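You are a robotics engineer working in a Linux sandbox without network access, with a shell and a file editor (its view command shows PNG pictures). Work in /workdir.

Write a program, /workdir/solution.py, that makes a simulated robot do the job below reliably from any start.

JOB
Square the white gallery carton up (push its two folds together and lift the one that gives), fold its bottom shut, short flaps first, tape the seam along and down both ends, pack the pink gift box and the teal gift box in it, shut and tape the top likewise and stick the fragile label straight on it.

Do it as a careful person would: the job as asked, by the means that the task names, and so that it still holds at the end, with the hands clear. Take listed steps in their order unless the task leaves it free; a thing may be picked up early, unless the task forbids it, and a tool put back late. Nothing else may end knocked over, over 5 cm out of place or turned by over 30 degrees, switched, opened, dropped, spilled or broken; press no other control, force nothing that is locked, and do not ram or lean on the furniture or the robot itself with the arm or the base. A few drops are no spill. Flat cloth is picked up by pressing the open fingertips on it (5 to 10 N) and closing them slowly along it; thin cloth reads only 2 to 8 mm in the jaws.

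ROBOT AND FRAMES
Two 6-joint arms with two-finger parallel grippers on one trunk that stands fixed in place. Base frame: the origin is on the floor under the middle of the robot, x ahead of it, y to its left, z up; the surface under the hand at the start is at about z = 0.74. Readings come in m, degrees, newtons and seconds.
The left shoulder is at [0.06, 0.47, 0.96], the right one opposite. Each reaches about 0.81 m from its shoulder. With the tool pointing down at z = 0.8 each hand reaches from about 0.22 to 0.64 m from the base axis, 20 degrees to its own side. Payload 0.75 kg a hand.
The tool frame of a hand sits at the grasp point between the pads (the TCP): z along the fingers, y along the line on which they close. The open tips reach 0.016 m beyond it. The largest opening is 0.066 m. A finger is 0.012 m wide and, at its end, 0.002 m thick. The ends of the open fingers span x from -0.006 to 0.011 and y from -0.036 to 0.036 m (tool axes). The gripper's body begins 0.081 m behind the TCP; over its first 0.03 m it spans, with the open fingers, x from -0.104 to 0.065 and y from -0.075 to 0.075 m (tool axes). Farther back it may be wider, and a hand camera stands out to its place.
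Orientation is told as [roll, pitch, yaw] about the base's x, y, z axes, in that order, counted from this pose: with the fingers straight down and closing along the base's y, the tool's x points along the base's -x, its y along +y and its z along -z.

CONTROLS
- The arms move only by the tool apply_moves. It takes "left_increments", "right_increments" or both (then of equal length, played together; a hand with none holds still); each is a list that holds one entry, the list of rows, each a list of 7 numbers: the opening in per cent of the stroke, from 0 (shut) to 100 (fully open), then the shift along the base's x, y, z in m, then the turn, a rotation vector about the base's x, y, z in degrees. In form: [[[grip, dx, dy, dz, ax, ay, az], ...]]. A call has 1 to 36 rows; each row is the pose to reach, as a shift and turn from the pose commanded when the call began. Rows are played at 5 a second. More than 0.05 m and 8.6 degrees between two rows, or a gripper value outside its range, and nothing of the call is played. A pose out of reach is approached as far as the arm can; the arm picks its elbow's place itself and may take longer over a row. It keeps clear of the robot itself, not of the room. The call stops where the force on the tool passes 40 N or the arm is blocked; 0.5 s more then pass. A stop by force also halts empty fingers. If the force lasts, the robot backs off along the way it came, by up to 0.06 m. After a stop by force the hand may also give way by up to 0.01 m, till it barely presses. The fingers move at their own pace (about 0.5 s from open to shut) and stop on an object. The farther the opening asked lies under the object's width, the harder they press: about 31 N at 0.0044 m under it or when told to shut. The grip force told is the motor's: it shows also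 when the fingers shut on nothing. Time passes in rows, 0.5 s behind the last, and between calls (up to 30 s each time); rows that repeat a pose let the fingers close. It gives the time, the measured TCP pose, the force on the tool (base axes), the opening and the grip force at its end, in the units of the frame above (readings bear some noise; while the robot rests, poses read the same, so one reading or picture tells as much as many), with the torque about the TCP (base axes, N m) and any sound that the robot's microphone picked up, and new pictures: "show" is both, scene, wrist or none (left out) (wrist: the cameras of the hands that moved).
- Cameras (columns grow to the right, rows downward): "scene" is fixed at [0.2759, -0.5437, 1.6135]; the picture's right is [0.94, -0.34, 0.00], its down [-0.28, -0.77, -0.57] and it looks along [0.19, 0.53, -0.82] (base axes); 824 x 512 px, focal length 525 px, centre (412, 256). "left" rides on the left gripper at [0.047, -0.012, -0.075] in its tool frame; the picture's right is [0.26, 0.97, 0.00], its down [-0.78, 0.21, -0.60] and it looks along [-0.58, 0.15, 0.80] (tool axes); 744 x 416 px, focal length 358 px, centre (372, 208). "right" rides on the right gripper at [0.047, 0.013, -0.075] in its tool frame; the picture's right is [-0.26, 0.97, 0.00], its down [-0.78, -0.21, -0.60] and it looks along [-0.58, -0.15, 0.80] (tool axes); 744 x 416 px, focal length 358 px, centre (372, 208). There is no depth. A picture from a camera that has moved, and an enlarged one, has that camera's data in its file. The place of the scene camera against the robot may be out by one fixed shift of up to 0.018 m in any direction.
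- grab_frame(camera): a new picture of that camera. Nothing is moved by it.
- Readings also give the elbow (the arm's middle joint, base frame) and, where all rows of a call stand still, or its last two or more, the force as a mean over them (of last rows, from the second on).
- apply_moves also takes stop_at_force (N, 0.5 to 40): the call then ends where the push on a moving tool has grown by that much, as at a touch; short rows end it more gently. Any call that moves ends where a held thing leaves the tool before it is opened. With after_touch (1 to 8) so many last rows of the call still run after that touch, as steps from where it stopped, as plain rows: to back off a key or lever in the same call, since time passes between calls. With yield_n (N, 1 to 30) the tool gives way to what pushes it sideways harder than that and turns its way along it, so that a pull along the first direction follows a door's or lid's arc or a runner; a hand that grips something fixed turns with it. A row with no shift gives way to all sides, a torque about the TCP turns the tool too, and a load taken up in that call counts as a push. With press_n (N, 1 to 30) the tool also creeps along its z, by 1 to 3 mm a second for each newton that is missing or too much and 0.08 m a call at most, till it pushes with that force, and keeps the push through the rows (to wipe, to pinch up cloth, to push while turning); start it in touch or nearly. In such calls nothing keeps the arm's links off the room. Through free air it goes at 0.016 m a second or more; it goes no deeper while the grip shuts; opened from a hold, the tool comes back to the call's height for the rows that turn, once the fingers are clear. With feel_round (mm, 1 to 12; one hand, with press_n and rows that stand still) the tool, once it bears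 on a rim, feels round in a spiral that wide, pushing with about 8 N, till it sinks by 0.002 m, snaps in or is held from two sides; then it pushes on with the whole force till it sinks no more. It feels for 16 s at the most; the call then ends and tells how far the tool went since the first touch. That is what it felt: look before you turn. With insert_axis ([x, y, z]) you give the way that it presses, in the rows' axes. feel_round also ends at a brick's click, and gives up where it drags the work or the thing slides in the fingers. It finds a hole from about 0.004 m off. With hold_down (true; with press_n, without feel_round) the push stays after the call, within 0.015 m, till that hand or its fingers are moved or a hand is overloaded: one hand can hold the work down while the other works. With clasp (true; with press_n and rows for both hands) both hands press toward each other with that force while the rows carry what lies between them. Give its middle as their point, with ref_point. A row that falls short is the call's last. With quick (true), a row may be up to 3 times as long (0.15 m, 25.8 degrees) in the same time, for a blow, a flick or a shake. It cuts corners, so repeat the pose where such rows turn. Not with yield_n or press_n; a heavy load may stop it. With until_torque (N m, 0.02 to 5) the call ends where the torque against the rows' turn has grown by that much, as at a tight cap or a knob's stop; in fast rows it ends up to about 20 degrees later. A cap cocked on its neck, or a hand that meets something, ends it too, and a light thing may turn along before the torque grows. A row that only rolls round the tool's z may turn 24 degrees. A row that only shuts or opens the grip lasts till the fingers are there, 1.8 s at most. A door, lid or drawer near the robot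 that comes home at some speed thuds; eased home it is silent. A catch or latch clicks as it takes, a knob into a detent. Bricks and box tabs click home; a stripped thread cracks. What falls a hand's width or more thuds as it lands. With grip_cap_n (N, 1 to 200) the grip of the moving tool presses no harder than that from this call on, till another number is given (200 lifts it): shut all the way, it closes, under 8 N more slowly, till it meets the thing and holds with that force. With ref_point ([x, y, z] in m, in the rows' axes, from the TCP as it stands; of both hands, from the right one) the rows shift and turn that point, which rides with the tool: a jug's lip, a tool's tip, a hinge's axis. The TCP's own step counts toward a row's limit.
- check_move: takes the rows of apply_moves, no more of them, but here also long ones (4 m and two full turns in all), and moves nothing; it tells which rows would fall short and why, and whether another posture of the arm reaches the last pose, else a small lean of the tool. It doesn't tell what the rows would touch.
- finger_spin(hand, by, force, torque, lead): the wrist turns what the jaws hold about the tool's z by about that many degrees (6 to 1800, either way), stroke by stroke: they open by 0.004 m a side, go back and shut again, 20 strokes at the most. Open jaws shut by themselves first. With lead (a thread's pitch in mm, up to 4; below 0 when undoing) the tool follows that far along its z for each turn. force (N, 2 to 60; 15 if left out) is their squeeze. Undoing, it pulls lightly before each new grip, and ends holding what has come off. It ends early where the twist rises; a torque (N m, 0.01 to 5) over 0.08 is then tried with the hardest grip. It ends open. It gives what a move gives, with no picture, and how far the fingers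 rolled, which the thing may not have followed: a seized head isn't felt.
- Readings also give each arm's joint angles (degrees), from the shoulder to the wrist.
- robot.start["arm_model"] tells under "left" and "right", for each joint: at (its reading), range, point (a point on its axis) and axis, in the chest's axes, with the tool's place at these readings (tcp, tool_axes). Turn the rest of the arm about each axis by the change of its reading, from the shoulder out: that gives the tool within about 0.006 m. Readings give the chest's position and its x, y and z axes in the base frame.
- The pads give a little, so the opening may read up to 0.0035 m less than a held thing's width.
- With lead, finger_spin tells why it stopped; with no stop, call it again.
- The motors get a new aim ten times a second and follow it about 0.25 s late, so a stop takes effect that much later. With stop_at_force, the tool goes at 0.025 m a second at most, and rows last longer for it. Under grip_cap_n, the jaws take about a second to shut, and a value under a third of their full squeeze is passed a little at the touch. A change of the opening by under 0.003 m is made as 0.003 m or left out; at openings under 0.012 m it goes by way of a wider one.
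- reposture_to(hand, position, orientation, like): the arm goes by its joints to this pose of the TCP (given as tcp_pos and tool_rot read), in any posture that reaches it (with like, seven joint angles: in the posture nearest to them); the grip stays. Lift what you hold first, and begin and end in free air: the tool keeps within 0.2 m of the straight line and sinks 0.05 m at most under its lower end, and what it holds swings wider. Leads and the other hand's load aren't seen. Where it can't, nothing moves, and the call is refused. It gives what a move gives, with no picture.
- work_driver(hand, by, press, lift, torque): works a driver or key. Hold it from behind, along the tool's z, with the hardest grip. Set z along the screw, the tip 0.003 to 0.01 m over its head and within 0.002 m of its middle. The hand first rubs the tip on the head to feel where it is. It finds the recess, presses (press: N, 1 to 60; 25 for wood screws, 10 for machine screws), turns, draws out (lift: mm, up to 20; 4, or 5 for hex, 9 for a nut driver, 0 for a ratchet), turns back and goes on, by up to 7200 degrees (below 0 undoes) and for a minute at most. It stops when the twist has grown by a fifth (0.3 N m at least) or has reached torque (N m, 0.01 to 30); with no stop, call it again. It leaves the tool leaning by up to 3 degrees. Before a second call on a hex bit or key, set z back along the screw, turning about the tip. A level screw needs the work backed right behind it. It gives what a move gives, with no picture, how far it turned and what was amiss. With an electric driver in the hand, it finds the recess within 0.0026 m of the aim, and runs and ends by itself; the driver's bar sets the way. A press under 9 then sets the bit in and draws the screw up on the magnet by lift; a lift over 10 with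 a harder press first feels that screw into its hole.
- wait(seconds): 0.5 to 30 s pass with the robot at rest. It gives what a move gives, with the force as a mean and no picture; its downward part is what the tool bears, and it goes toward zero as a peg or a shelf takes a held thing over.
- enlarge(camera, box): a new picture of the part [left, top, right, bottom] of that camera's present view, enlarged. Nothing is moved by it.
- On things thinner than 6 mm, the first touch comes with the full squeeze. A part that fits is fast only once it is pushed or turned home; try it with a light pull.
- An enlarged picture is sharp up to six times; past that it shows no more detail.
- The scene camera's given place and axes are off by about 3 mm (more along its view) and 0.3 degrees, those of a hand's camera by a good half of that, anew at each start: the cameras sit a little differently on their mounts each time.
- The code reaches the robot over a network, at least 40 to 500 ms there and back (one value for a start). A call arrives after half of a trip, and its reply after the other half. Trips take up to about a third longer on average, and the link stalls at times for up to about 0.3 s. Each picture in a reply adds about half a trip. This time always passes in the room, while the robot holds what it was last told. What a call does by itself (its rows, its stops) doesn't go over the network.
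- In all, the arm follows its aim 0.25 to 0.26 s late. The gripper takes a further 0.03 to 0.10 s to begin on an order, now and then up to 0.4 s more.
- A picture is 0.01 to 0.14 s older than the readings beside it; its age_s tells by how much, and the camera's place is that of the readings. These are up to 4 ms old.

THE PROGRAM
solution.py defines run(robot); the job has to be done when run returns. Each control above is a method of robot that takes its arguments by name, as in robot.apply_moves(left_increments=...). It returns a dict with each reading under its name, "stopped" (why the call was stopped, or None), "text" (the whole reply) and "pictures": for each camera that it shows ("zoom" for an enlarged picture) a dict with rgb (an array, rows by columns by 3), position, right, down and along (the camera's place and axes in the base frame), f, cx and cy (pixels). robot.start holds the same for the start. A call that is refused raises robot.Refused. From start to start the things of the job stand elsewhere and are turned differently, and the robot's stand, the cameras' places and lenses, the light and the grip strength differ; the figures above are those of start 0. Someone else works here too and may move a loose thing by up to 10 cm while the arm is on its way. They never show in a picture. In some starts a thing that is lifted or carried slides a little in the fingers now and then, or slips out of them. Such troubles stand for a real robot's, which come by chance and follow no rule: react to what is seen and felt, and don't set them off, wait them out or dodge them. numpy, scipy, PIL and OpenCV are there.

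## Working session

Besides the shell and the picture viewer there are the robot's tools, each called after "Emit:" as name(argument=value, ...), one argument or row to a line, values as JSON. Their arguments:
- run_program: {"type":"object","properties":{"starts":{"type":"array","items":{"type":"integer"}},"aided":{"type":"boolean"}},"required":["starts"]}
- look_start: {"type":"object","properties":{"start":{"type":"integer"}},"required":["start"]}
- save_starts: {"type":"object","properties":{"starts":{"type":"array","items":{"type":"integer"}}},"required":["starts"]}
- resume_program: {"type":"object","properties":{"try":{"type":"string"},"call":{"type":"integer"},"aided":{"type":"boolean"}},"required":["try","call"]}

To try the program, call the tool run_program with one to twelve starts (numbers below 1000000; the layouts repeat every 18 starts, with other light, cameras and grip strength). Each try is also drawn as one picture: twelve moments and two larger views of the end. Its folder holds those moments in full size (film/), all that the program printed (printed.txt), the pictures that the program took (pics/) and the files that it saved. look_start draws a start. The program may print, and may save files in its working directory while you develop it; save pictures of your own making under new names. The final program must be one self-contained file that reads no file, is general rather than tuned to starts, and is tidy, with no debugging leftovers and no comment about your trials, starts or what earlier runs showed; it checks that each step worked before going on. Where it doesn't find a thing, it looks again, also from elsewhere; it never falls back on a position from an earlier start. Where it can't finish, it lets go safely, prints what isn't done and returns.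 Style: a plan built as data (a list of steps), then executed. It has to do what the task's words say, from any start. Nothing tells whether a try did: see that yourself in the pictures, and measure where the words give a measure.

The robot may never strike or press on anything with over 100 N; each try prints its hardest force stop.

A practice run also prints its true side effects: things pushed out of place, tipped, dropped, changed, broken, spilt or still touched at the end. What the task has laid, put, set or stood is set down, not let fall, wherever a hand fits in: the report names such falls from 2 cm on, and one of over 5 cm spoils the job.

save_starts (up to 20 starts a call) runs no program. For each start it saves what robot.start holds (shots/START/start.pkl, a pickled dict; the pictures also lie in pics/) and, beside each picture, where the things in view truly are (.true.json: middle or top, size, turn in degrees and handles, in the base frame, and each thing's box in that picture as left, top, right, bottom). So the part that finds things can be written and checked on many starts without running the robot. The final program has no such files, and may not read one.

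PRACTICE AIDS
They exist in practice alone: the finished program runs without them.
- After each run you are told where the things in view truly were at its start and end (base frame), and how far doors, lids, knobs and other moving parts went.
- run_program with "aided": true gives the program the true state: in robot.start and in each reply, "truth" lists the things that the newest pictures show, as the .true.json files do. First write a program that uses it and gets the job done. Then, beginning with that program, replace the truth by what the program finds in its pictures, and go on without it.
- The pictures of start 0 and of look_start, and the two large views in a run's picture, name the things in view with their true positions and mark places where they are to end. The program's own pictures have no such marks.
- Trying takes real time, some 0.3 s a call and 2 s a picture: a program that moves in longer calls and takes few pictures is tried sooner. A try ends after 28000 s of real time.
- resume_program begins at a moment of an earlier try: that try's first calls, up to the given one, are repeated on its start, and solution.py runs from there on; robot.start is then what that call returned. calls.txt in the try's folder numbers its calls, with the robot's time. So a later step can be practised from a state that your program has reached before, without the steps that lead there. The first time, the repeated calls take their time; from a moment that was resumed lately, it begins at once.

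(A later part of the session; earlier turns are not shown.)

```bash
cd /workdir; cat src/f_mover.py src/j_hands.py
```

```text
class Mover(Rig):
    """Finds postures and ways for the hands among the things on the table."""

    def __init__(self, robot):
        super().__init__(robot)
        self.things = {}    # what stands on the table, by name

    def tool(self, h, opening=None, skip=0):
        hand = hand_boxes(self.opening[h] if opening is None else opening, skip)
        return hand if self.loads[h] is None else Boxes.join([hand, self.loads[h]])

    def surroundings(self, h, ignore=()):
        parts = [TRUNK] + [thing.boxes() for name, thing in self.things.items() if name not in ignore]
        if 'table' not in ignore:
            parts.append(TABLE)
        if other(h) not in ignore:
            parts.append(arm_boxes(self.arms[other(h)], self.goal[other(h)], self.tool(other(h))))
        return Boxes.join(parts)

    @contextlib.contextmanager
    def keeping_clear(self, parts):
        """Plans made meanwhile also avoid these boxes."""
        self.things['reserved'] = Thing(Frame(Z * 0), Boxes.join(parts))
        try:
            yield
        finally:
            del self.things['reserved']

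    def rate(self, h, frames, tool, around):
        """The better wrist posture for a path, as (score, joints); a score under 0 rules it out."""
        best = -np.inf, None
        for q in self.arms[h].solve(frames):
            if not leeway(q).min() > 1:
                continue
            swing = np.abs(np.diff(q[:, 3], prepend=q[0, 3]))[np.abs(q[:, 4]) < 20].max(initial=0)
            ease = min(leeway(q).min() / 12, (np.abs(q[[0, -1], 4]).min() - 8) / 15, (q[:, 2].min() - 22) / 22,
                       (45 - swing) / 30)
            if ease < 0:
                continue
            score = min(1, ease, arm_boxes(self.arms[h], q, tool).gaps(around, 0.02).min() / 0.015)
            score *= 1 - np.abs(q[0] - self.goal[h]).sum() / 4000
            if score > best[0]:
                best = score, q
        return best

    def choose(self, h, path, options, opening=None, ignore=(), skip=2, free_start=True):
        """Ranks the options as (score, option, joints). Each path(*option) has to begin in free air;
        later on, the ignored things and the fingers' first skip slices don't count."""
        tool, around = self.tool(h, opening, skip), self.surroundings(h, ignore)
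        whole, everything = self.tool(h, opening), self.surroundings(h) if free_start else around
        rated = []
        for i, option in enumerate(options):
            score, q = self.rate(h, path(*option), tool, around)
            if score > 0 and arm_boxes(self.arms[h], q[:1], whole).gaps(everything, 0.01)[0] > 0.001:
                rated.append((score * (1 - 0.15 * i / len(options)), option, q))
        if not rated:
            raise NoPosture(f'the {h} hand has no posture for {path.__name__.replace("_", " ")}')
        return sorted(rated, key=lambda r: -r[0])

    def travel(self, h, q, opening=None):
        """Goes to these joint readings round whatever is in the way."""
        if h in self.adrift:
            self.repose(h, self.q(h))
        if opening is not None and opening < self.opening[h]:
            self.move(**{h: opening})
        tool, around = self.tool(h, opening), self.surroundings(h)
        if np.abs(q - self.goal[h]).max() > 0.01:
            route = find_route(self.goal[h], q, lambda rows: arm_boxes(self.arms[h], rows, tool).gaps(around, 0.02))
            self.sweep(h, route, opening)
        if h in self.adrift or np.abs(self.q(h) - q).max() > 10:
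            self.repose(h, q)
        if opening is not None and opening != self.opening[h]:
            self.move(**{h: opening})

    def approach(self, h, path, options, opening=None, ignore=(), skip=2):
        """Goes to the beginning of the best path, and gives its option."""
        _, option, q = self.choose(h, path, options, opening, ignore, skip)[0]
        self.travel(h, q[0], opening)
        return option

    def room(self, name, frames, thing=None):
        """The least gap between the thing at these frames and the other things."""
        others = [TRUNK] + [one.boxes() for other_name, one in self.things.items() if other_name != name]
        shape = (thing or self.things[name]).own_shape()
        return shape.carried(np.array([f.p for f in frames]), np.array([f.R for f in frames])).gaps(Boxes.join(others)).min()
# ---------------------------------------------------------------- handling

Held = namedtuple('Held', 'name thing grip')    # grip: the tool's frame in the thing's
Way = namedtuple('Way', 'hand path options opening ignore', defaults=((),))    # as for Mover.choose
LEAD, TRAIL = vec(0.0005, 0, 0.017), vec(0.01, 0, 0.017)    # the two corners of a finger's end
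FULL_GRIP = 200


def backed(frame, distance):
    return frame - frame.R[:, 2] * distance


def touching(point, R):
    """The tool frame that has the lowest corner of its shut fingers at the point."""
    return placed(point, R, min((corner + Y * y for corner in (LEAD, TRAIL) for y in (-0.002, 0.002)), key=lambda c: R[2] @ c))


class Hands(Eyes):
    """Takes hold of things and lets them go."""

    def go(self, h, path, step=0.02, **pace):
        self.move(step, **pace, **{h: path})

    def close_in(self, name, *ways):
        """Takes the hands to the beginnings of their best paths to a thing and looks again from there,
        till the thing has stayed in its place. Gives the paths' options."""
        hands, doubted = [way.hand for way in ways], False
        for _ in range(5):
            chosen = [self.approach(h, path, options() if callable(options) else options, opening, (name, *ignore))
                      for h, path, options, opening, ignore in ways]
            self.settle(*hands, tries=1)
            if not self.glance(name, *hands) and not doubted:
                doubted = self.see(name)
                continue
            starts = {way.hand: way.path(*option)[0] for way, option in zip(ways, chosen)}
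            if all(starts[h].near(self.aim(h), 0.015, 8) for h in hands):
                self.move(0.02, **starts)
                self.settle(*hands)
                return chosen
        raise Trouble(f'the {name} does not stay in its place')

    def take(self, h, name, widths, force=FULL_GRIP):
        """Shuts the fingers on a thing, which has to read between these widths."""
        self.go(h, 0.0, hold=3 if force == FULL_GRIP else 5, options={'grip_cap_n': force})
        if not widths[0] <= self.width(h) <= widths[1]:
            raise Trouble(f'the {name} is not properly in the {h} hand')
        thing = self.things.pop(name)
        self.hold(h, name, thing, thing.frame.inverse() @ self.aim(h))

    def hold(self, h, name, thing, grip):
        self.held[h], self.loads[h] = Held(name, thing, grip), thing.own_shape().at(grip.inverse())

    def carried(self, h):
        """The thing in this hand, where it is now."""
        return self.held[h].thing.at(self.aim(h) @ self.held[h].grip.inverse())

    def release(self, h, opening, place=None):
        """Opens the fingers; the thing is then expected at this place, or on the table under the hand."""
        thing = self.carried(h)
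        self.things[self.held.pop(h).name] = thing.at(place) if place else thing.on_table()
        self.loads[h] = None
        self.go(h, opening, hold=2)

    def put_down(self, h, place):
        def setting_it_down():
            return [frame + Z * 0.05, frame]

        frame = place @ self.held[h].grip
        self.approach(h, setting_it_down, [()], None, ('table',))
        self.go(h, frame + Z * 0.002, 0.008, hold=2)
        self.release(h, STROKE, place)
        self.go(h, backed(frame, 0.07))

    def tip_height(self, h):
        """How far the shut fingers end above the table."""
        pose = self.pose(h)
        return pose.p[2] - touching(Z * TABLE_TOP, pose.R).p[2]

    def press(self, h, frame, force):
        self.go(h, self.pressing(h, frame, force), 0.005, hold=1)

    def feel_down(self, h, frame):
        """Goes down to the frame in short steps, and no farther than to a firm touch; a folded arm is stiff."""
        start = self.aim(h)
        for t in np.linspace(0.4, 1, 7):
            self.go(h, start.toward(frame, t), 0.004, hold=1)
            if self.force(h)[2] > 16:
                return

    def lift_off(self, h, height=0.05):
        """Takes a pressing hand straight up from where it truly is."""
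        frame = self.pose(h)
        self.go(h, [frame + Z * 0.005, frame + Z * height], 0.01)

    def withdraw(self, h):
        """Gets the hand clear of whatever it is near, and takes it to its place of rest."""
        now, tool, around = self.pose(h), self.tool(h), self.surroundings(h)
        if self.own_boxes(h, self.q(h)[None]).gaps(around)[0] < 0.008:
            back, best = -now.R[:, 2], (-np.inf, None)
            for way in (back, Z, unit(back + Z), unit(back * vec(1, 1, 0) + Z * 0.1)):
                frames = [now + way * distance for distance in np.linspace(0, 0.1, 11)]
                try:
                    q = self.arms[h].follow(frames, self.q(h))
                except Trouble:
                    continue
                best = max(best, (arm_boxes(self.arms[h], q, tool).gaps(around, 0.01).sum(), frames), key=lambda b: b[0])
            if best[1]:
                self.go(h, [now, best[1][-1]], 0.012)
        self.rest(h)
```

```bash
cd /workdir; cat src/a_geom.py src/b_arm.py src/e_space.py
```

```text
import contextlib
import copy
import itertools
import re
from collections import namedtuple
from functools import cached_property

import cv2
import numpy as np
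from scipy.ndimage import map_coordinates
from scipy.optimize import least_squares
from scipy.spatial.transform import Rotation

# ---------------------------------------------------------------- geometry

X, Y, Z = np.eye(3)
DOWN = np.diag([-1.0, 1.0, -1.0])    # tool axes with the fingers straight down


class Trouble(Exception):
    """A step could not be done or did not work."""


class Slipped(Trouble):
    """A held thing has left the hand."""


class NoPosture(Trouble):
    """A hand cannot follow any of the paths offered."""


def vec(*values):
    return np.array(values, float)


def unit(v):
    v = np.asarray(v, float)
    return v / np.linalg.norm(v, axis=-1, keepdims=True)


def about(axis, degrees):
    """Rotation matrices about a coordinate axis, for one angle or many."""
    a = np.radians(degrees)
    m = np.zeros(np.shape(a) + (3, 3))
    i, j = (axis + 1) % 3, (axis + 2) % 3
    m[..., axis, axis] = 1
    m[..., i, i] = m[..., j, j] = np.cos(a)
    m[..., j, i] = np.sin(a)
    m[..., i, j] = -np.sin(a)
    return m


def rx(degrees):
    return about(0, degrees)


def ry(degrees):
    return about(1, degrees)


def rz(degrees):
    return about(2, degrees)


def spin(rotvec):
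    return Rotation.from_rotvec(rotvec, degrees=True).as_matrix()


def rotvec(matrix):
    return Rotation.from_matrix(matrix).as_rotvec(degrees=True)


def angle_between(a, b):
    return np.linalg.norm(rotvec(b @ a.T))


def blend(a, b, t):
    return spin(t * rotvec(b @ a.T)) @ a


def wrap(degrees, period=360):
    return (degrees + period / 2) % period - period / 2


def cosd(degrees):
    return np.cos(np.radians(degrees))


def sind(degrees):
    return np.sin(np.radians(degrees))


def heading(v):
    return np.degrees(np.arctan2(v[1], v[0]))


def aimed(yaw, pitch=0.0, roll=0.0):
    """Tool axes with the fingers raised by pitch from straight down toward yaw."""
    return rz(yaw) @ ry(-pitch) @ DOWN @ rz(roll)


def tool_axes(along, closing):
    """Tool axes from the way the fingers point and the line on which they close."""
    z = unit(along)
    y = unit(closing - z * np.dot(closing, z))
    return np.column_stack([np.cross(y, z), y, z])


class Frame:
    """A place and axes; calling it maps its own coordinates to the parent's."""

    def __init__(self, p, R=np.eye(3)):
        self.p, self.R = np.array(p, float), np.array(R, float)

    def __call__(self, *point):
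        return self.p + np.asarray(point[0] if len(point) == 1 else point, float) @ self.R.T

    def __matmul__(self, other):
        return Frame(self(other.p), self.R @ other.R)

    def __add__(self, shift):
        return Frame(self.p + shift, self.R)

    def __sub__(self, shift):
        return Frame(self.p - shift, self.R)

    def local(self, points):
        return (np.asarray(points, float) - self.p) @ self.R

    def inverse(self):
        return Frame(-self.p @ self.R, self.R.T)

    def turned(self, R, pivot):
        return Frame(pivot + R @ (self.p - pivot), R @ self.R)

    def near(self, other, distance, degrees):
        return np.linalg.norm(self.p - other.p) < distance and angle_between(self.R, other.R) < degrees

    def toward(self, other, t):
        return Frame(self.p + (other.p - self.p) * t, blend(self.R, other.R, t))


def placed(point, R, tool_point):
    """The tool frame with axes R that has its own tool_point at point."""
    return Frame(point - R @ tool_point, R)


# -------------------------------------------------------------------- arms

HANDS = ('left', 'right')
STROKE = 0.066
JOINT_LOW = vec(-173, -102, 4, -173, -103, -173)
JOINT_HIGH = vec(173, 68, 176, 173, 124, 173)
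JOINT_FRICTION = vec(0.22, 1.0, 0.5, 0.28, 0.3, 0.28)    # degrees of lag either way
JOINT_PLAY = vec(0.08, 0.08, 0.1, 0.3, 0.2, 0.4)         # misses too small to mend
JOINT_STIFFNESS = vec(2.35, 3.5, 4.5, 1.05, 1.5, 0.3)    # N m a degree
UPPER_ARM, FOREARM, HAND_LENGTH = vec(0.06, 0, 0.3), 0.3, 0.2
FLANGE = np.array([[0, 0, 1], [0, 1, 0], [-1, 0, 0.0]])
TIP = vec(0.005, 0, 0.017)    # the middle of the shut fingers' end, in tool axes


def other(hand):
    return HANDS[hand == 'left']


def fingertip(side, opening=STROKE):
    """The end of the finger on the tool's +y (side 1) or -y (side -1) side."""
    return TIP + Y * side * opening / 2


def joint_sag(q):
    return vec(0, 0.5 + 1.35 * sind(q[1] + 11.3), 0.35, 0, 0, 0)


class Arm:
    """Kinematics of one arm, as read (nominal) and as it truly stands."""

    def __init__(self, name):
        self.name = name
        self.side = 1 if name == 'left' else -1
        self.shoulder = vec(0.06, 0.47 * self.side, 0.96)
        self.errors = np.zeros(15)    # joint offsets, shoulder shift (mm), camera shift (mm) and turn

    def chain(self, q):
        """Elbow, wrist, TCP and tool axes for one row of joint angles or many."""
        q, s = np.asarray(q, float), -self.side
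        R = rz(s * q[..., 0]) @ ry(q[..., 1])
        elbow = self.shoulder + R @ UPPER_ARM
        R = R @ ry(q[..., 2] - 90)
        wrist = elbow + FOREARM * R[..., 0]
        R = R @ rx(s * q[..., 3]) @ ry(q[..., 4]) @ rx(s * q[..., 5]) @ FLANGE
        return elbow, wrist, wrist + HAND_LENGTH * R[..., 2], R

    def nominal(self, q):
        return Frame(*self.chain(q)[2:])

    def pose(self, q, errors=None):
        e = self.errors if errors is None else errors
        return self.nominal(q + e[:6]) + e[6:9] / 1000

    def give(self, q, point):
        """How far each joint yields, in degrees, to a newton along each axis at this point of the tool."""
        levers = [self.pose(q + 0.01 * joint)(point) - self.pose(q)(point) for joint in np.eye(6)]
        return np.array(levers) / np.radians(0.01) / JOINT_STIFFNESS[:, None]

    def solve_nominal(self, p, R):
        """Joint angles for one tool pose or many; NaN where it is too far."""
        s = -self.side
        w = p - HAND_LENGTH * R[..., 2] - self.shoulder
        a, b, d = np.linalg.norm(UPPER_ARM), FOREARM, np.linalg.norm(w, axis=-1)
        bend = np.degrees(np.arctan2(UPPER_ARM[0], UPPER_ARM[2]))
        with np.errstate(invalid='ignore'):
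            at_shoulder = np.degrees(np.arccos((a * a + d * d - b * b) / (2 * a * d)))
            at_elbow = np.degrees(np.arccos((a * a + b * b - d * d) / (2 * a * b)))
        waist = np.degrees(np.arctan2(w[..., 1], w[..., 0]))
        lean = np.degrees(np.arctan2(np.hypot(w[..., 0], w[..., 1]), w[..., 2])) - at_shoulder - bend
        elbow = 180 - at_elbow + bend
        M = np.swapaxes(rz(waist) @ ry(lean + elbow - 90), -1, -2) @ R @ FLANGE.T
        return np.stack([s * waist, lean, elbow,
                         s * np.degrees(np.arctan2(M[..., 1, 0], -M[..., 2, 0])),
                         np.degrees(np.arccos(np.clip(M[..., 0, 0], -1, 1))),
                         s * np.degrees(np.arctan2(M[..., 0, 1], M[..., 0, 2]))], -1)

    def solve(self, frames):
        """Joint readings along a path of true tool frames, for both postures of the wrist.
        Where the wrist passes through its straight posture, its joints go on evenly."""
        p, R = np.array([f.p for f in frames]), np.array([f.R for f in frames])
        q = self.solve_nominal(p - self.errors[6:9] / 1000, R)
        rows = np.arange(len(q))
        bent = rows[~(q[:, 4] < 7) | (rows == 0) | (rows == rows[-1])]
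        crossed = (np.abs(wrap(np.diff(q[bent, 3], prepend=q[0, 3]))) > 100) & (q[bent, 4] < 25)
        one = np.where(np.cumsum(crossed)[:, None] % 2, flipped(q[bent]), q[bent])
        both = np.array([one, flipped(one)]) - self.errors[:6]
        both = both[:, :1] + np.cumsum(wrap(np.diff(both, axis=1, prepend=both[:, :1])), axis=1)
        return np.array([[np.interp(rows, bent, joint) for joint in path.T] for path in both]).transpose(0, 2, 1)

    def follow(self, frames, start):
        """Joint readings along a path that begins at start; raises Trouble if the arm cannot follow it."""
        q = min(self.solve(frames), key=lambda q: np.abs(wrap(q[0] - start)).sum())
        q = q - 360 * np.round((q[0] - start) / 360)
        bad = ~(leeway(q) >= -1)
        if bad.any():
            i = int(np.argmax(bad))
            raise Trouble(f'the {self.name} hand cannot reach {frames[i].p.round(3)} (joints {q[i].round()})')
        return q


def flipped(q):
    """The other posture of the wrist for the same tool pose."""
    return wrap(q * vec(1, 1, 1, 1, -1, 1) + vec(0, 0, 0, 180, 0, 180))


def leeway(q):
    """Degrees left to the nearest joint limit."""
    return np.minimum(q - JOINT_LOW, JOINT_HIGH - q).min(-1)


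# -------------------------------------------------------------- free space


class Boxes:
    """Oriented boxes: middles, axes and half sizes, with any leading dimensions."""

    def __init__(self, middle, axes, half):
        self.middle, self.axes, self.half = middle, axes, np.broadcast_to(half, middle.shape)

    @staticmethod
    def spanning(*spans):
        """Boxes along the axes, each given as (x0, x1, y0, y1, z0, z1)."""
        s = np.array(spans, float).reshape(-1, 3, 2)
        return Boxes(s.mean(2), np.tile(np.eye(3), (len(s), 1, 1)), np.abs(s[..., 1] - s[..., 0]) / 2)

    @staticmethod
    def join(parts):
        return Boxes(np.concatenate([b.middle for b in parts], -2), np.concatenate([b.axes for b in parts], -3),
                     np.concatenate([b.half for b in parts], -2))

    def carried(self, p, R):
        """The boxes, moved by one pose or by many."""
        return Boxes(p[..., None, :] + self.middle @ np.swapaxes(R, -1, -2), R[..., None, :, :] @ self.axes, self.half)

    def at(self, frame):
        return self.carried(frame.p, frame.R)

    def grown(self, margin):
        return Boxes(self.middle, self.axes, self.half + margin)

    def lowest(self):
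        return (self.middle[:, 2] - (np.abs(self.axes[:, 2]) * self.half).sum(1)).min()

    def edges(self, spacing):
        """Points along all but the shortest edges, and the edges' directions."""
        points, ways = [], []
        for middle, axes, half in zip(self.middle, self.axes, self.half):
            for axis in np.nonzero(half > 0.004)[0]:
                n = int(np.ceil(2 * half[axis] / spacing - 0.01))
                signs = np.stack(np.meshgrid((2 * np.arange(n) + 1) / n - 1, (-1, 1), (-1, 1)), -1).reshape(-1, 3)
                points.append(middle + (np.roll(signs, axis, 1) * half) @ axes.T)
                ways.append(np.tile(axes[:, axis], (4 * n, 1)))
        return np.concatenate(points), np.concatenate(ways)

    def entries(self, eye, points):
        """For each box, line from the eye to a point, and axis: how far along the line
        it comes between the box's faces; infinite where it misses the box."""
        start = np.einsum('kj,kji->ki', eye - self.middle, self.axes)[:, None]
        way = (points - eye) @ self.axes + 1e-12
        a, b = (-self.half[:, None] - start) / way, (self.half[:, None] - start) / way
        near, far = np.minimum(a, b), np.maximum(a, b).min(-1, keepdims=True)
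        return np.where((near.max(-1, keepdims=True) < far) & (far > 0), near, np.inf)

    def hide(self, eye, points, beyond=1.0):
        """Whether the line from the eye to each point, lengthened beyond times, meets a box."""
        return (self.entries(eye, points).max(-1) < beyond).any(0)

    def gaps(self, other, most=0.05):
        """For each of many poses of these boxes, their least separation from the others, capped."""
        shape = self.middle.shape[:1] + other.middle.shape[-2:]
        middle, half = np.broadcast_to(other.middle, shape), np.broadcast_to(other.half, shape)
        axes = np.broadcast_to(other.axes, shape + (3,))
        offset = np.einsum('nakj,nkji->naki', self.middle[:, :, None] - middle[:, None], axes)
        rough = np.linalg.norm(np.maximum(np.abs(offset) - half[:, None], 0), axis=-1)
        n, a, k = np.nonzero(rough - np.linalg.norm(self.half, axis=-1)[..., None] < most)
        t, ha, hb = offset[n, a, k], self.half[n, a], half[n, k]
        edges = np.swapaxes(self.axes[n, a], -1, -2) @ axes[n, k]
        crossed = np.cross(edges[:, :, None], np.eye(3)).reshape(-1, 9, 3)
        length = np.linalg.norm(crossed, axis=-1, keepdims=True)
        normals = np.concatenate([edges, np.broadcast_to(np.eye(3), edges.shape),
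                                  np.where(length > 1e-3, crossed / np.maximum(length, 1e-3), X)], 1)
        apart = (np.abs(normals @ t[..., None]) - np.abs(normals) @ hb[..., None]
                 - np.abs(normals @ np.swapaxes(edges, -1, -2)) @ ha[..., None]).max((1, 2))
        gaps = np.full(shape[0], float(most))
        np.minimum.at(gaps, n, apart)
        return gaps


HAND_BODY = Boxes.spanning((-0.030, 0.032, -0.076, 0.076, -0.104, -0.079),    # rail
                           (-0.114, 0.014, -0.025, 0.025, -0.143, -0.101),    # motor and depth camera
                           (0.030, 0.068, -0.033, 0.033, -0.098, -0.076),     # small camera
                           (-0.035, 0.035, -0.035, 0.035, -0.235, -0.140))    # wrist
FINGER_SLICES = ((-0.004, 0.014, 0.008, 0.000, 0.017), (-0.009, 0.019, 0.015, -0.020, 0.000),
                 (-0.015, 0.026, 0.025, -0.045, -0.020), (-0.027, 0.032, 0.028, -0.079, -0.045))
TABLE_TOP = 0.74
TABLE = Boxes.spanning((0.17, 1.3, -1, 1, 0.6, TABLE_TOP))
TRUNK = Boxes.spanning((-0.3, 0.17, -0.62, 0.62, 0.5, 0.833))


def finger_boxes(opening, skip=0):
    """The fingers in tool axes, without their first skip slices."""
    return Boxes.spanning(*[(x0, x1, side * opening / 2, side * (opening / 2 + thick), z0, z1)
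                            for x0, x1, thick, z0, z1 in FINGER_SLICES[skip:] for side in (1, -1)])


def hand_boxes(opening, skip=0):
    return Boxes.join([HAND_BODY, finger_boxes(opening, skip)])


def link_boxes(a, b, radius):
    along = unit(b - a)
    across = unit(np.cross(Z + 0.01 * X, along))
    half = np.linalg.norm(b - a, axis=-1, keepdims=True) / 2 * X + radius * vec(0.7, 1, 1)
    axes = np.stack([along, across, np.cross(along, across)], -1)
    return Boxes(((a + b) / 2)[..., None, :], axes[..., None, :, :], half[..., None, :])


def arm_boxes(arm, q, tool):
    """The arm at these joint readings, with the boxes that ride on its tool."""
    elbow, wrist, p, R = arm.chain(q + arm.errors[:6])
    shift = arm.errors[6:9] / 1000
    return Boxes.join([tool.carried(p + shift, R), link_boxes(elbow + shift, wrist + shift, 0.038),
                       link_boxes(arm.shoulder + 0 * elbow, elbow, 0.04)])


def find_route(start, goal, gaps, margin=0.015):
    """Corners of a way in joint space along which gaps(q) stays over the margin,
    or over as much of it as the two ends have themselves."""
    ends = gaps(np.array([start, goal]))
    if ends[1] < -0.002:
        raise Trouble('there is no room for the hand')
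    weight = vec(1, 1, 0.7, 0.4, 0.5, 0.3)

    def free(a, b):
        q = a + (b - a) * np.linspace(0, 1, 2 + int(np.abs((b - a) * weight).max() / 1.0))[:, None]
        need = np.minimum(*(gap - 0.001 + 0.0008 * np.abs((q - end) * weight).max(1)
                            for gap, end in zip(ends, (start, goal))))
        return (gaps(q) >= np.minimum(need, margin)).all()

    if free(start, goal):
        return [goal]
    random = np.random.default_rng(0)
    trees = [[start], [-1]], [[goal], [-1]]
    low = np.maximum(np.minimum(start, goal) - vec(35, 45, 35, 50, 45, 60), JOINT_LOW)
    high = np.minimum(np.maximum(start, goal) + vec(35, 15, 35, 50, 45, 60), JOINT_HIGH)
    for i in range(4000):
        (nodes, parents), (others, _) = trees[i % 2], trees[1 - i % 2]
        sample = random.uniform(low, high)
        near = int(np.argmin(np.linalg.norm((np.array(nodes) - sample) * weight, axis=1)))
        reach = random.choice([4, 10, 25]) / np.linalg.norm((sample - nodes[near]) * weight)
        new = nodes[near] + (sample - nodes[near]) * min(1, reach)
        if not free(nodes[near], new):
            continue
        nodes.append(new)
        parents.append(near)
        meet = int(np.argmin(np.linalg.norm((np.array(others) - new) * weight, axis=1)))
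        if free(new, others[meet]):
            break
    else:
        raise Trouble('no free way was found for the arm')
    halves = []
    for (nodes, parents), k in zip(trees, (len(nodes) - 1, meet)[::1 - 2 * (i % 2)]):
        halves.append([])
        while k >= 0:
            halves[-1].append(nodes[k])
            k = parents[k]
    way = halves[0][::-1] + halves[1]
    for _ in range(60):
        if len(way) < 3:
            break
        a, b = np.sort(random.uniform(0, len(way) - 1, 2))
        qa, qb = (way[int(s)] + (way[int(s) + 1] - way[int(s)]) * (s % 1) for s in (a, b))
        if int(a) < int(b) and free(qa, qb):
            way = way[:int(a) + 1] + [qa, qb] + way[int(b) + 1:]
    corners, k = [], 0
    while k < len(way) - 1:
        k = next(j for j in range(len(way) - 1, k, -1) if j == k + 1 or free(way[k], way[j]))
        corners.append(way[k])
    return corners
```

```bash
cd /workdir; cat src/p_job.py dev/mc.py dev/dry.py; cat /tmp/a.py
```

```text
# ------------------------------------------------------------------ the job

class Job(Packing):
    def __init__(self, robot):
        super().__init__(robot)
        self.calibrated = False
        self.things['clutter'] = Thing(Frame(Z * TABLE_TOP), CLUTTER_SHAPE)

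    def is_calibrated(self):
        return self.calibrated

    def get_bearings(self):
        self.overview = self.view('scene', self.robot.start['pictures']['scene'])
        self.find_flat_carton()
        self.calibrated = self.calibrate()

    def all_found(self):
        return 'clutter' not in self.things

    def find_things(self):
        wanted = {name: Thing(Frame(Z * TABLE_TOP), GIFT_SHAPE, name.split()[0], GIFT_LID, 180) for name in GIFTS}
        wanted['gun'] = Gun(Frame(Z * 0)).on_table()
        wanted['feeder'] = Thing(Frame(Z * 0), FEEDER_SHAPE, 'grey').on_table()
        for name, thing in wanted.items():
            if name not in self.things:
                self.search(name, thing)
        del self.things['clutter']

    def recover(self, trouble=None):
        """Gets the hands clear and sets down what they hold, except the label while there is hope for it."""
        for h in HANDS:
            if h in self.held and isinstance(trouble, Slipped):
                self.release(h, self.opening[h])
            elif h in self.held and self.held[h].name == 'carton':
                self.go(h, self.aim(h) - Z * (self.carried(h).boxes().lowest() - TABLE_TOP), 0.008)
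                self.release(h, 0.03)
        for h in HANDS[::-1]:
            self.withdraw(h)
        for h, held in list(self.held.items()):
            if held.name == 'gun':
                self.lay_gun(held.thing.frame)
            elif held.name != 'label' or trouble is None:
                self.put_down(h, held.thing.frame)
            self.rest(h)

    def achieve(self, step):
        """Checks, acts and checks again, till the step's aim is met or its attempts are used up."""
        for attempt in range(step.attempts + 1):
            try:
                if step.check(self, *step.arguments):
                    return True
                if attempt < step.attempts:
                    step.act(self, *step.arguments)
                    for h in HANDS:
                        self.withdraw(h)
            except Trouble as trouble:
                print(f'{step.what}: {trouble}')
                with contextlib.suppress(Trouble):
                    self.recover(trouble)
        return False


Step = namedtuple('Step', 'what check act arguments attempts', defaults=((), 4))


def shutting(end):
    return [Step(f'stand the carton with its {end} up', Job.stands, Job.stand, (end, FOLDING_PLACE), 6),
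            Step(f'fold the short flaps of the {end}', Job.short_flaps_shut, Job.fold_short_flaps, (), 6),
            Step(f'fold the long flaps of the {end}', Job.long_flaps_folded, Job.fold_long_flaps),
            Step(f'tape the {end}', Job.is_taped, Job.tape)]


PLAN = [Step('find the carton and calibrate on it', Job.is_calibrated, Job.get_bearings),
        Step('find the other things', Job.all_found, Job.find_things),
        Step('square the carton up', Job.is_square, Job.square_up, (), 10),
        *shutting('bottom'),
        Step('turn the carton over', Job.stands, Job.stand, ('top', FILLING_PLACE), 8),
        *[Step(f'pack the {name}', Job.is_packed, Job.pack, (name,), 8) for name in GIFTS],
        *shutting('top'),
        Step('put the gun back', Job.gun_is_home, Job.return_gun),
        Step('stick the label on', Job.is_labelled, Job.stick_label)]


def run(robot):
    job = Job(robot)
    for i, step in enumerate(PLAN):
        if not job.achieve(step):
            with contextlib.suppress(Trouble):
                job.recover()
            print('Not done: ' + '; '.join(later.what for later in PLAN[i:]))
            return
    print('The carton is packed, taped and labelled.')
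"dry runs on random layouts: mc.py first last [v] [w]"
import sys
_args=[int(x) for x in sys.argv[1:] if x.isdigit()]
src=open('/workdir/dev/dry.py').read(); exec(src[:src.index("if __name__")])
_Dry=Dry
def layout(k):
    r=np.random.default_rng(k); U=r.uniform
    c=np.array([*[(.47,-.12),(.52,-.17),(.52,-.12),(.42,-.02),(.42,-.07),(.42,-.12),(.47,-.02),(.47,-.07),(.42,-.17),(.47,-.17),(.52,-.07)][r.integers(11)],.742])
    c[:2]+=U(-.01,.008),U(-.006,.006)
    def t(x,y,z,yaw): return dict(centre=np.array([c[0]+U(*x)/1000,c[1]+U(*y)/1000,z]),yaw=U(*yaw))
    while 1:
        T={'carton':dict(centre=c,yaw=-90+U(-1,1)),'pink gift box':t((-120,-80),(235,290),.757,(-110,-70)),'teal gift box':t((-15,30),(240,292),.757,(-120,-72)),
           'fragile label':t((100,135),(258,295),.815,(-100,-70)),'red tape gun':t((20,45),(-435,-385),.769,(-22,12))}
        B=[GIFT_SHAPE.at(Frame([*T[n]['centre'][:2],.74],rz(T[n]['yaw']))) for n in GIFTS]+[FEEDER_SHAPE.at(Frame(T['fragile label']['centre'],rz(T['fragile label']['yaw']+90)))]
        if min(a.carried(np.zeros((1,3)),np.eye(3)[None]).gaps(b)[0] for a,b in itertools.combinations(B,2))>0.012: return T
class Dry(_Dry):
    def __init__(s,k):
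        LAY[0]=layout(k); super().__init__(0); s.r=np.random.default_rng(k+1000)
        if V:
            for n,t in LAY[0].items(): _print(n,mm(t['centre']),round(t['yaw']))
    def jolt(s,d,a,bias=(0,0,0)): s.things['carton']=s.things['carton'].moved(*(np.array(bias)+s.r.uniform(-1,1,3)*(d,d,a)))
    def carry(s,p): super().carry(p); s.jolt(0.005,2)
    def fold_long_flaps(s): super().fold_long_flaps(); s.jolt(0.004,2.5,(0.005,0.005,-0.5))
    def tip_over(s): super().tip_over(); s.jolt(0.015,8)
    def push_wall(s): super().push_wall(); s.jolt(0.005,3)
    def stick_label(s):
        c=s.things['carton']
        if s.r.uniform()<0.3: s.things['carton']=Carton(c.frame,c.skew,c.flaps,(c.front+180)%360)
        super().stick_label()
if __name__=='__main__':
    import multiprocessing as mp
    if len(_args)==1: one(_args[0])
    else:
        with mp.Pool(2) as p: p.map(one,range(*_args),1)
"dry run with ideal perception: dry.py [starts] [v]"
exec(open('/workdir/dev/lib.py').read())
import traceback
V='v' in sys.argv
def print(*a):
    if V: _print(*a)
LAY=pickle.load(open('/workdir/dev/layouts.pkl','rb'))
class R:
    class Refused(Exception): pass
class Dry(Job):
    def __init__(s,k):
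        r=R(); r.start=pickle.load(open(f'/workdir/shots/{k}/start.pkl','rb')); s.started=False
        super().__init__(r); s.started=True; s.overview=s.view('scene',r.start['pictures']['scene']); s.T=T=LAY[k]; s.calls=0; s.rows=0; s.low=[]; s.taped=set(); s.pics=0
        for h in HANDS: s.command[h]=s.read_pose(h)
        c=T['carton']; C=flat_carton().moved(0,0,c['yaw']+90); s.things={'carton':C.at(C.frame+vec(*(c['centre'][:2]-C.base().p[:2]),0))}
        s.things['board']=Thing(Frame(vec(c['centre'][0]+0.27,0,TABLE_TOP)),BOARD_SHAPE)
        for n in GIFTS: s.things[n]=Thing(Frame([*T[n]['centre'][:2],.74],rz(T[n]['yaw'])),GIFT_SHAPE,n[:4],GIFT_LID)
        t=T['red tape gun']; s.things['gun']=Gun(Frame(t['centre'],rz(t['yaw'])))
        t=T['fragile label']; s.things['feeder']=Thing(Frame(t['centre'],rz(t['yaw']+90)),FEEDER_SHAPE,'grey')
        s.calibrated=True
    def q(s,h): return s.goal[h] if s.started else super().q(h)
    def pose(s,h):
        f=s.aim(h)
        if sys._getframe(1).f_code.co_name=='lift_fold' and h=='right': return f+Z*(TABLE_TOP-f(fingertip(-1))[2])
        if sys._getframe(1).f_code.co_name=='tape': return f+Z*(s.things['carton'].frame.p[2]+LID-f(TIP)[2])
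        return f
    def tip_height(s,h): s.k=getattr(s,'k',0)+1; return (0,0.006,0.003)[min(s.k-1,2)]
    def least_fold(s,sides,*hands): s.glance('carton',*hands); return min(s.things['carton'].flaps[x,1] for x in sides)
    def call(s,name,**k): s.calls+=1; return {'stopped':None,'text':''}
    def play(s,tracks,hold=0,**o):
        s.rows+=len(s.orders(tracks))
        f=sys._getframe(1)
        while f.f_code.co_name in('move','go','sweep','press','travel','approach','close_in','lift_off','roll','hover','along'): f=f.f_back
        for h,(q,op) in tracks.items():
            q=np.array(q); b=arm_boxes(s.arms[h],q,s.tool(h,max(op),1))
            parts={'trunk':TRUNK,**{n:t.boxes() for n,t in s.things.items() if n not in('carton','label')}}
            if len(tracks)==1: parts['other']=s.own_boxes(other(h))
            else: parts['other']=arm_boxes(s.arms[other(h)],np.array(tracks[other(h)][0]),s.tool(other(h),min(tracks[other(h)][1])))
            for n,p in parts.items():
                d=b.gaps(p,0.02).min()
                if d<0.003 and not (f.f_code.co_name=='tip_over' and n=='other') and not (n in GIFTS+('gun','feeder') and f.f_code.co_name in('take','take_gift','take_gun','release','put_down','put_in','relay','stick_label')): s.low.append(f'{f.f_code.co_name}:{f.f_lineno} {h[0]}-{n} {d*1000:.0f}')
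        super().play(tracks,hold,**o)
    def width(s,h): return s.opening[h]
    def take(s,h,name,widths,force=0): s.opening[h]=np.mean(widths); w=s.width; s.width=lambda h:np.mean(widths); super().take(h,name,widths); del s.width
    def glance(s,name,*hands):
        s.clear_view(s.things[name].edges()[0],[h for h in HANDS if h not in hands]); s.pics+=1+len(hands); return True
    def see_gun(s,*a): return True
    def roller(s,twist=0): r=super().roller(twist); r[2]=max(r[2],OVER_TOP-0.004) if abs(r[0])<0.103 and not sys._getframe(1).f_code.co_name=='tape_near_wall' and sys._getframe(2).f_code.co_name!='tape_near_wall' else r[2]; r[0]=OVER_END if sys._getframe(1).f_code.co_name=='tape_near_wall' else r[0]; return r
    def is_taped(s):
        if s.end not in s.taped: return False
        c=s.things['carton']
        for h,sg in (('right',-1),('left',1)): s.travel(h,s.lookouts(h,c.frame(sg*0.08,0,0.04),[0.24],c.frame.R@unit(Z+X*sg),20)[0],STROKE); s.rest(h)
        return True
    def tape(s): super().tape(); s.taped.add(s.end)
    def is_packed(s,n):
        if s.in_carton(n): s.travel('right',s.lookouts('right',s.things['carton'].frame(0,0,-0.01),[0.3],Z,15)[0],STROKE); s.rest('right'); s.contents[n]=s.things['carton'].frame.local(s.things.pop(n).frame.p)[0]; return True
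    def approach(s,h,path,*a,**k):
        o=super().approach(h,path,*a,**k); print('    ',h,path.__name__,[x for x in o if not isinstance(x,Frame)],round(s.best,2)); s.scores.append((float(round(s.best,2)),path.__name__)); return o
    def choose(s,*a,**k):
        if a[1].__name__==os.environ.get('WHY'):
            globals()['print']=_print
            for o in a[2][eval(os.environ.get('SL','slice(4)'))]: _print([x for x in o if not isinstance(x,Frame)]); why(s,a[0],a[1](*o),a[3],a[4] if len(a)>4 else ())
            globals()['print']=lambda *a:0
        r=super().choose(*a,**k); s.best=r[0][0]; return r
def one(k):
    g=Dry(k); g.scores=[]; t0=time.time()
    try:
        for st in PLAN[2:]:
            print(st.what,g.calls)
            for a in range(7):
                if getattr(g,st.check.__name__)(*st.arguments): break
                getattr(g,st.act.__name__)(*st.arguments)
                for h in HANDS: g.withdraw(h)
            else: raise Trouble('not achieved')
        res='ok'
    except Trouble as e:
        res=f'{st.what}: {e} '+str([f'{f.name}:{f.lineno}' for f in traceback.extract_tb(e.__traceback__)][1:-1])
        if 'w' in sys.argv:
            tb=e.__traceback__
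            while tb.tb_next: tb=tb.tb_next
            L=tb.tb_frame.f_locals
            if 'options' in L:
                _print(len(L['options']),'options'); globals()['print']=_print
                for o in L['options'][:int(os.environ.get('N',4))]: _print(o); why(g,L['h'],L['path'](*o),L['opening'],L['ignore'])
    _print(k,res,[x for x in sorted(set(g.scores)) if x[0]<0.4],sorted(set(g.low)),flush=True)
if __name__=='__main__':
    ks=[int(x) for x in sys.argv[1:] if x.isdigit()] or range(18)
    import multiprocessing as mp
    if len(ks)==1: one(ks[0])
    else:
        with mp.Pool(2) as p: p.map(one,ks,1)
import sys; sys.argv+=['x']
src0=open("/workdir/dev/mc.py").read(); exec(src0[:src0.rindex("if __name__")])
from collections import Counter
def reasons(g,h,frames,opening,ignore,skip=2):
    tool=g.tool(h,opening,skip); whole=g.tool(h,opening)
    parts={'trunk':TRUNK,'table':TABLE,**{n:t.boxes() for n,t in g.things.items() if n not in ignore}}
    q=sorted(g.arms[h].solve(frames),key=lambda q:-np.nan_to_num(leeway(q),nan=-99).min())[0]
    if not np.isfinite(q).all(): return -99,'reach%d'%np.argmax(~np.isfinite(q).all(1))
    if leeway(q).min()<1: return -50,'limit%d'%np.argmin(leeway(q))
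    if q[:,2].min()<22: return -40,'stretch%d'%np.argmin(q[:,2])
    b=arm_boxes(g.arms[h],q,tool); d={n:b.gaps(p,0.02) for n,p in parts.items()}; n=min(d,key=lambda n:d[n].min())
    return round(d[n].min()*1000),f'{n}{np.argmin(d[n])}'
def f(k):
    g=Dry(k); g.scores=[]
    try:
        for st in PLAN[2:]:
            for a in range(7):
                if getattr(g,st.check.__name__)(*st.arguments): break
                getattr(g,st.act.__name__)(*st.arguments)
                for h in HANDS: g.withdraw(h)
    except Trouble as e:
        tb=e.__traceback__
        while tb.tb_next: tb=tb.tb_next
        L=tb.tb_frame.f_locals; R=[(reasons(g,L['h'],L['path'](*o),L['opening'],L['ignore']),[x for x in o if not isinstance(x,Frame)]) for o in L['options']]
        _print(k,e,len(R),Counter(r[0][1] for r in R).most_common(5),sorted(R,reverse=True)[:2],{n[:4]:(mm(t.frame.p[:2]).tolist(),round(heading(t.frame.R[:,0]))) for n,t in g.things.items() if n not in('board','gun','label')},flush=True)
import multiprocessing as mp
with mp.Pool(2) as p: p.map(f,[0,35,5,18,23,11,22,28,33,38,47,48,55,58,59],1)
```

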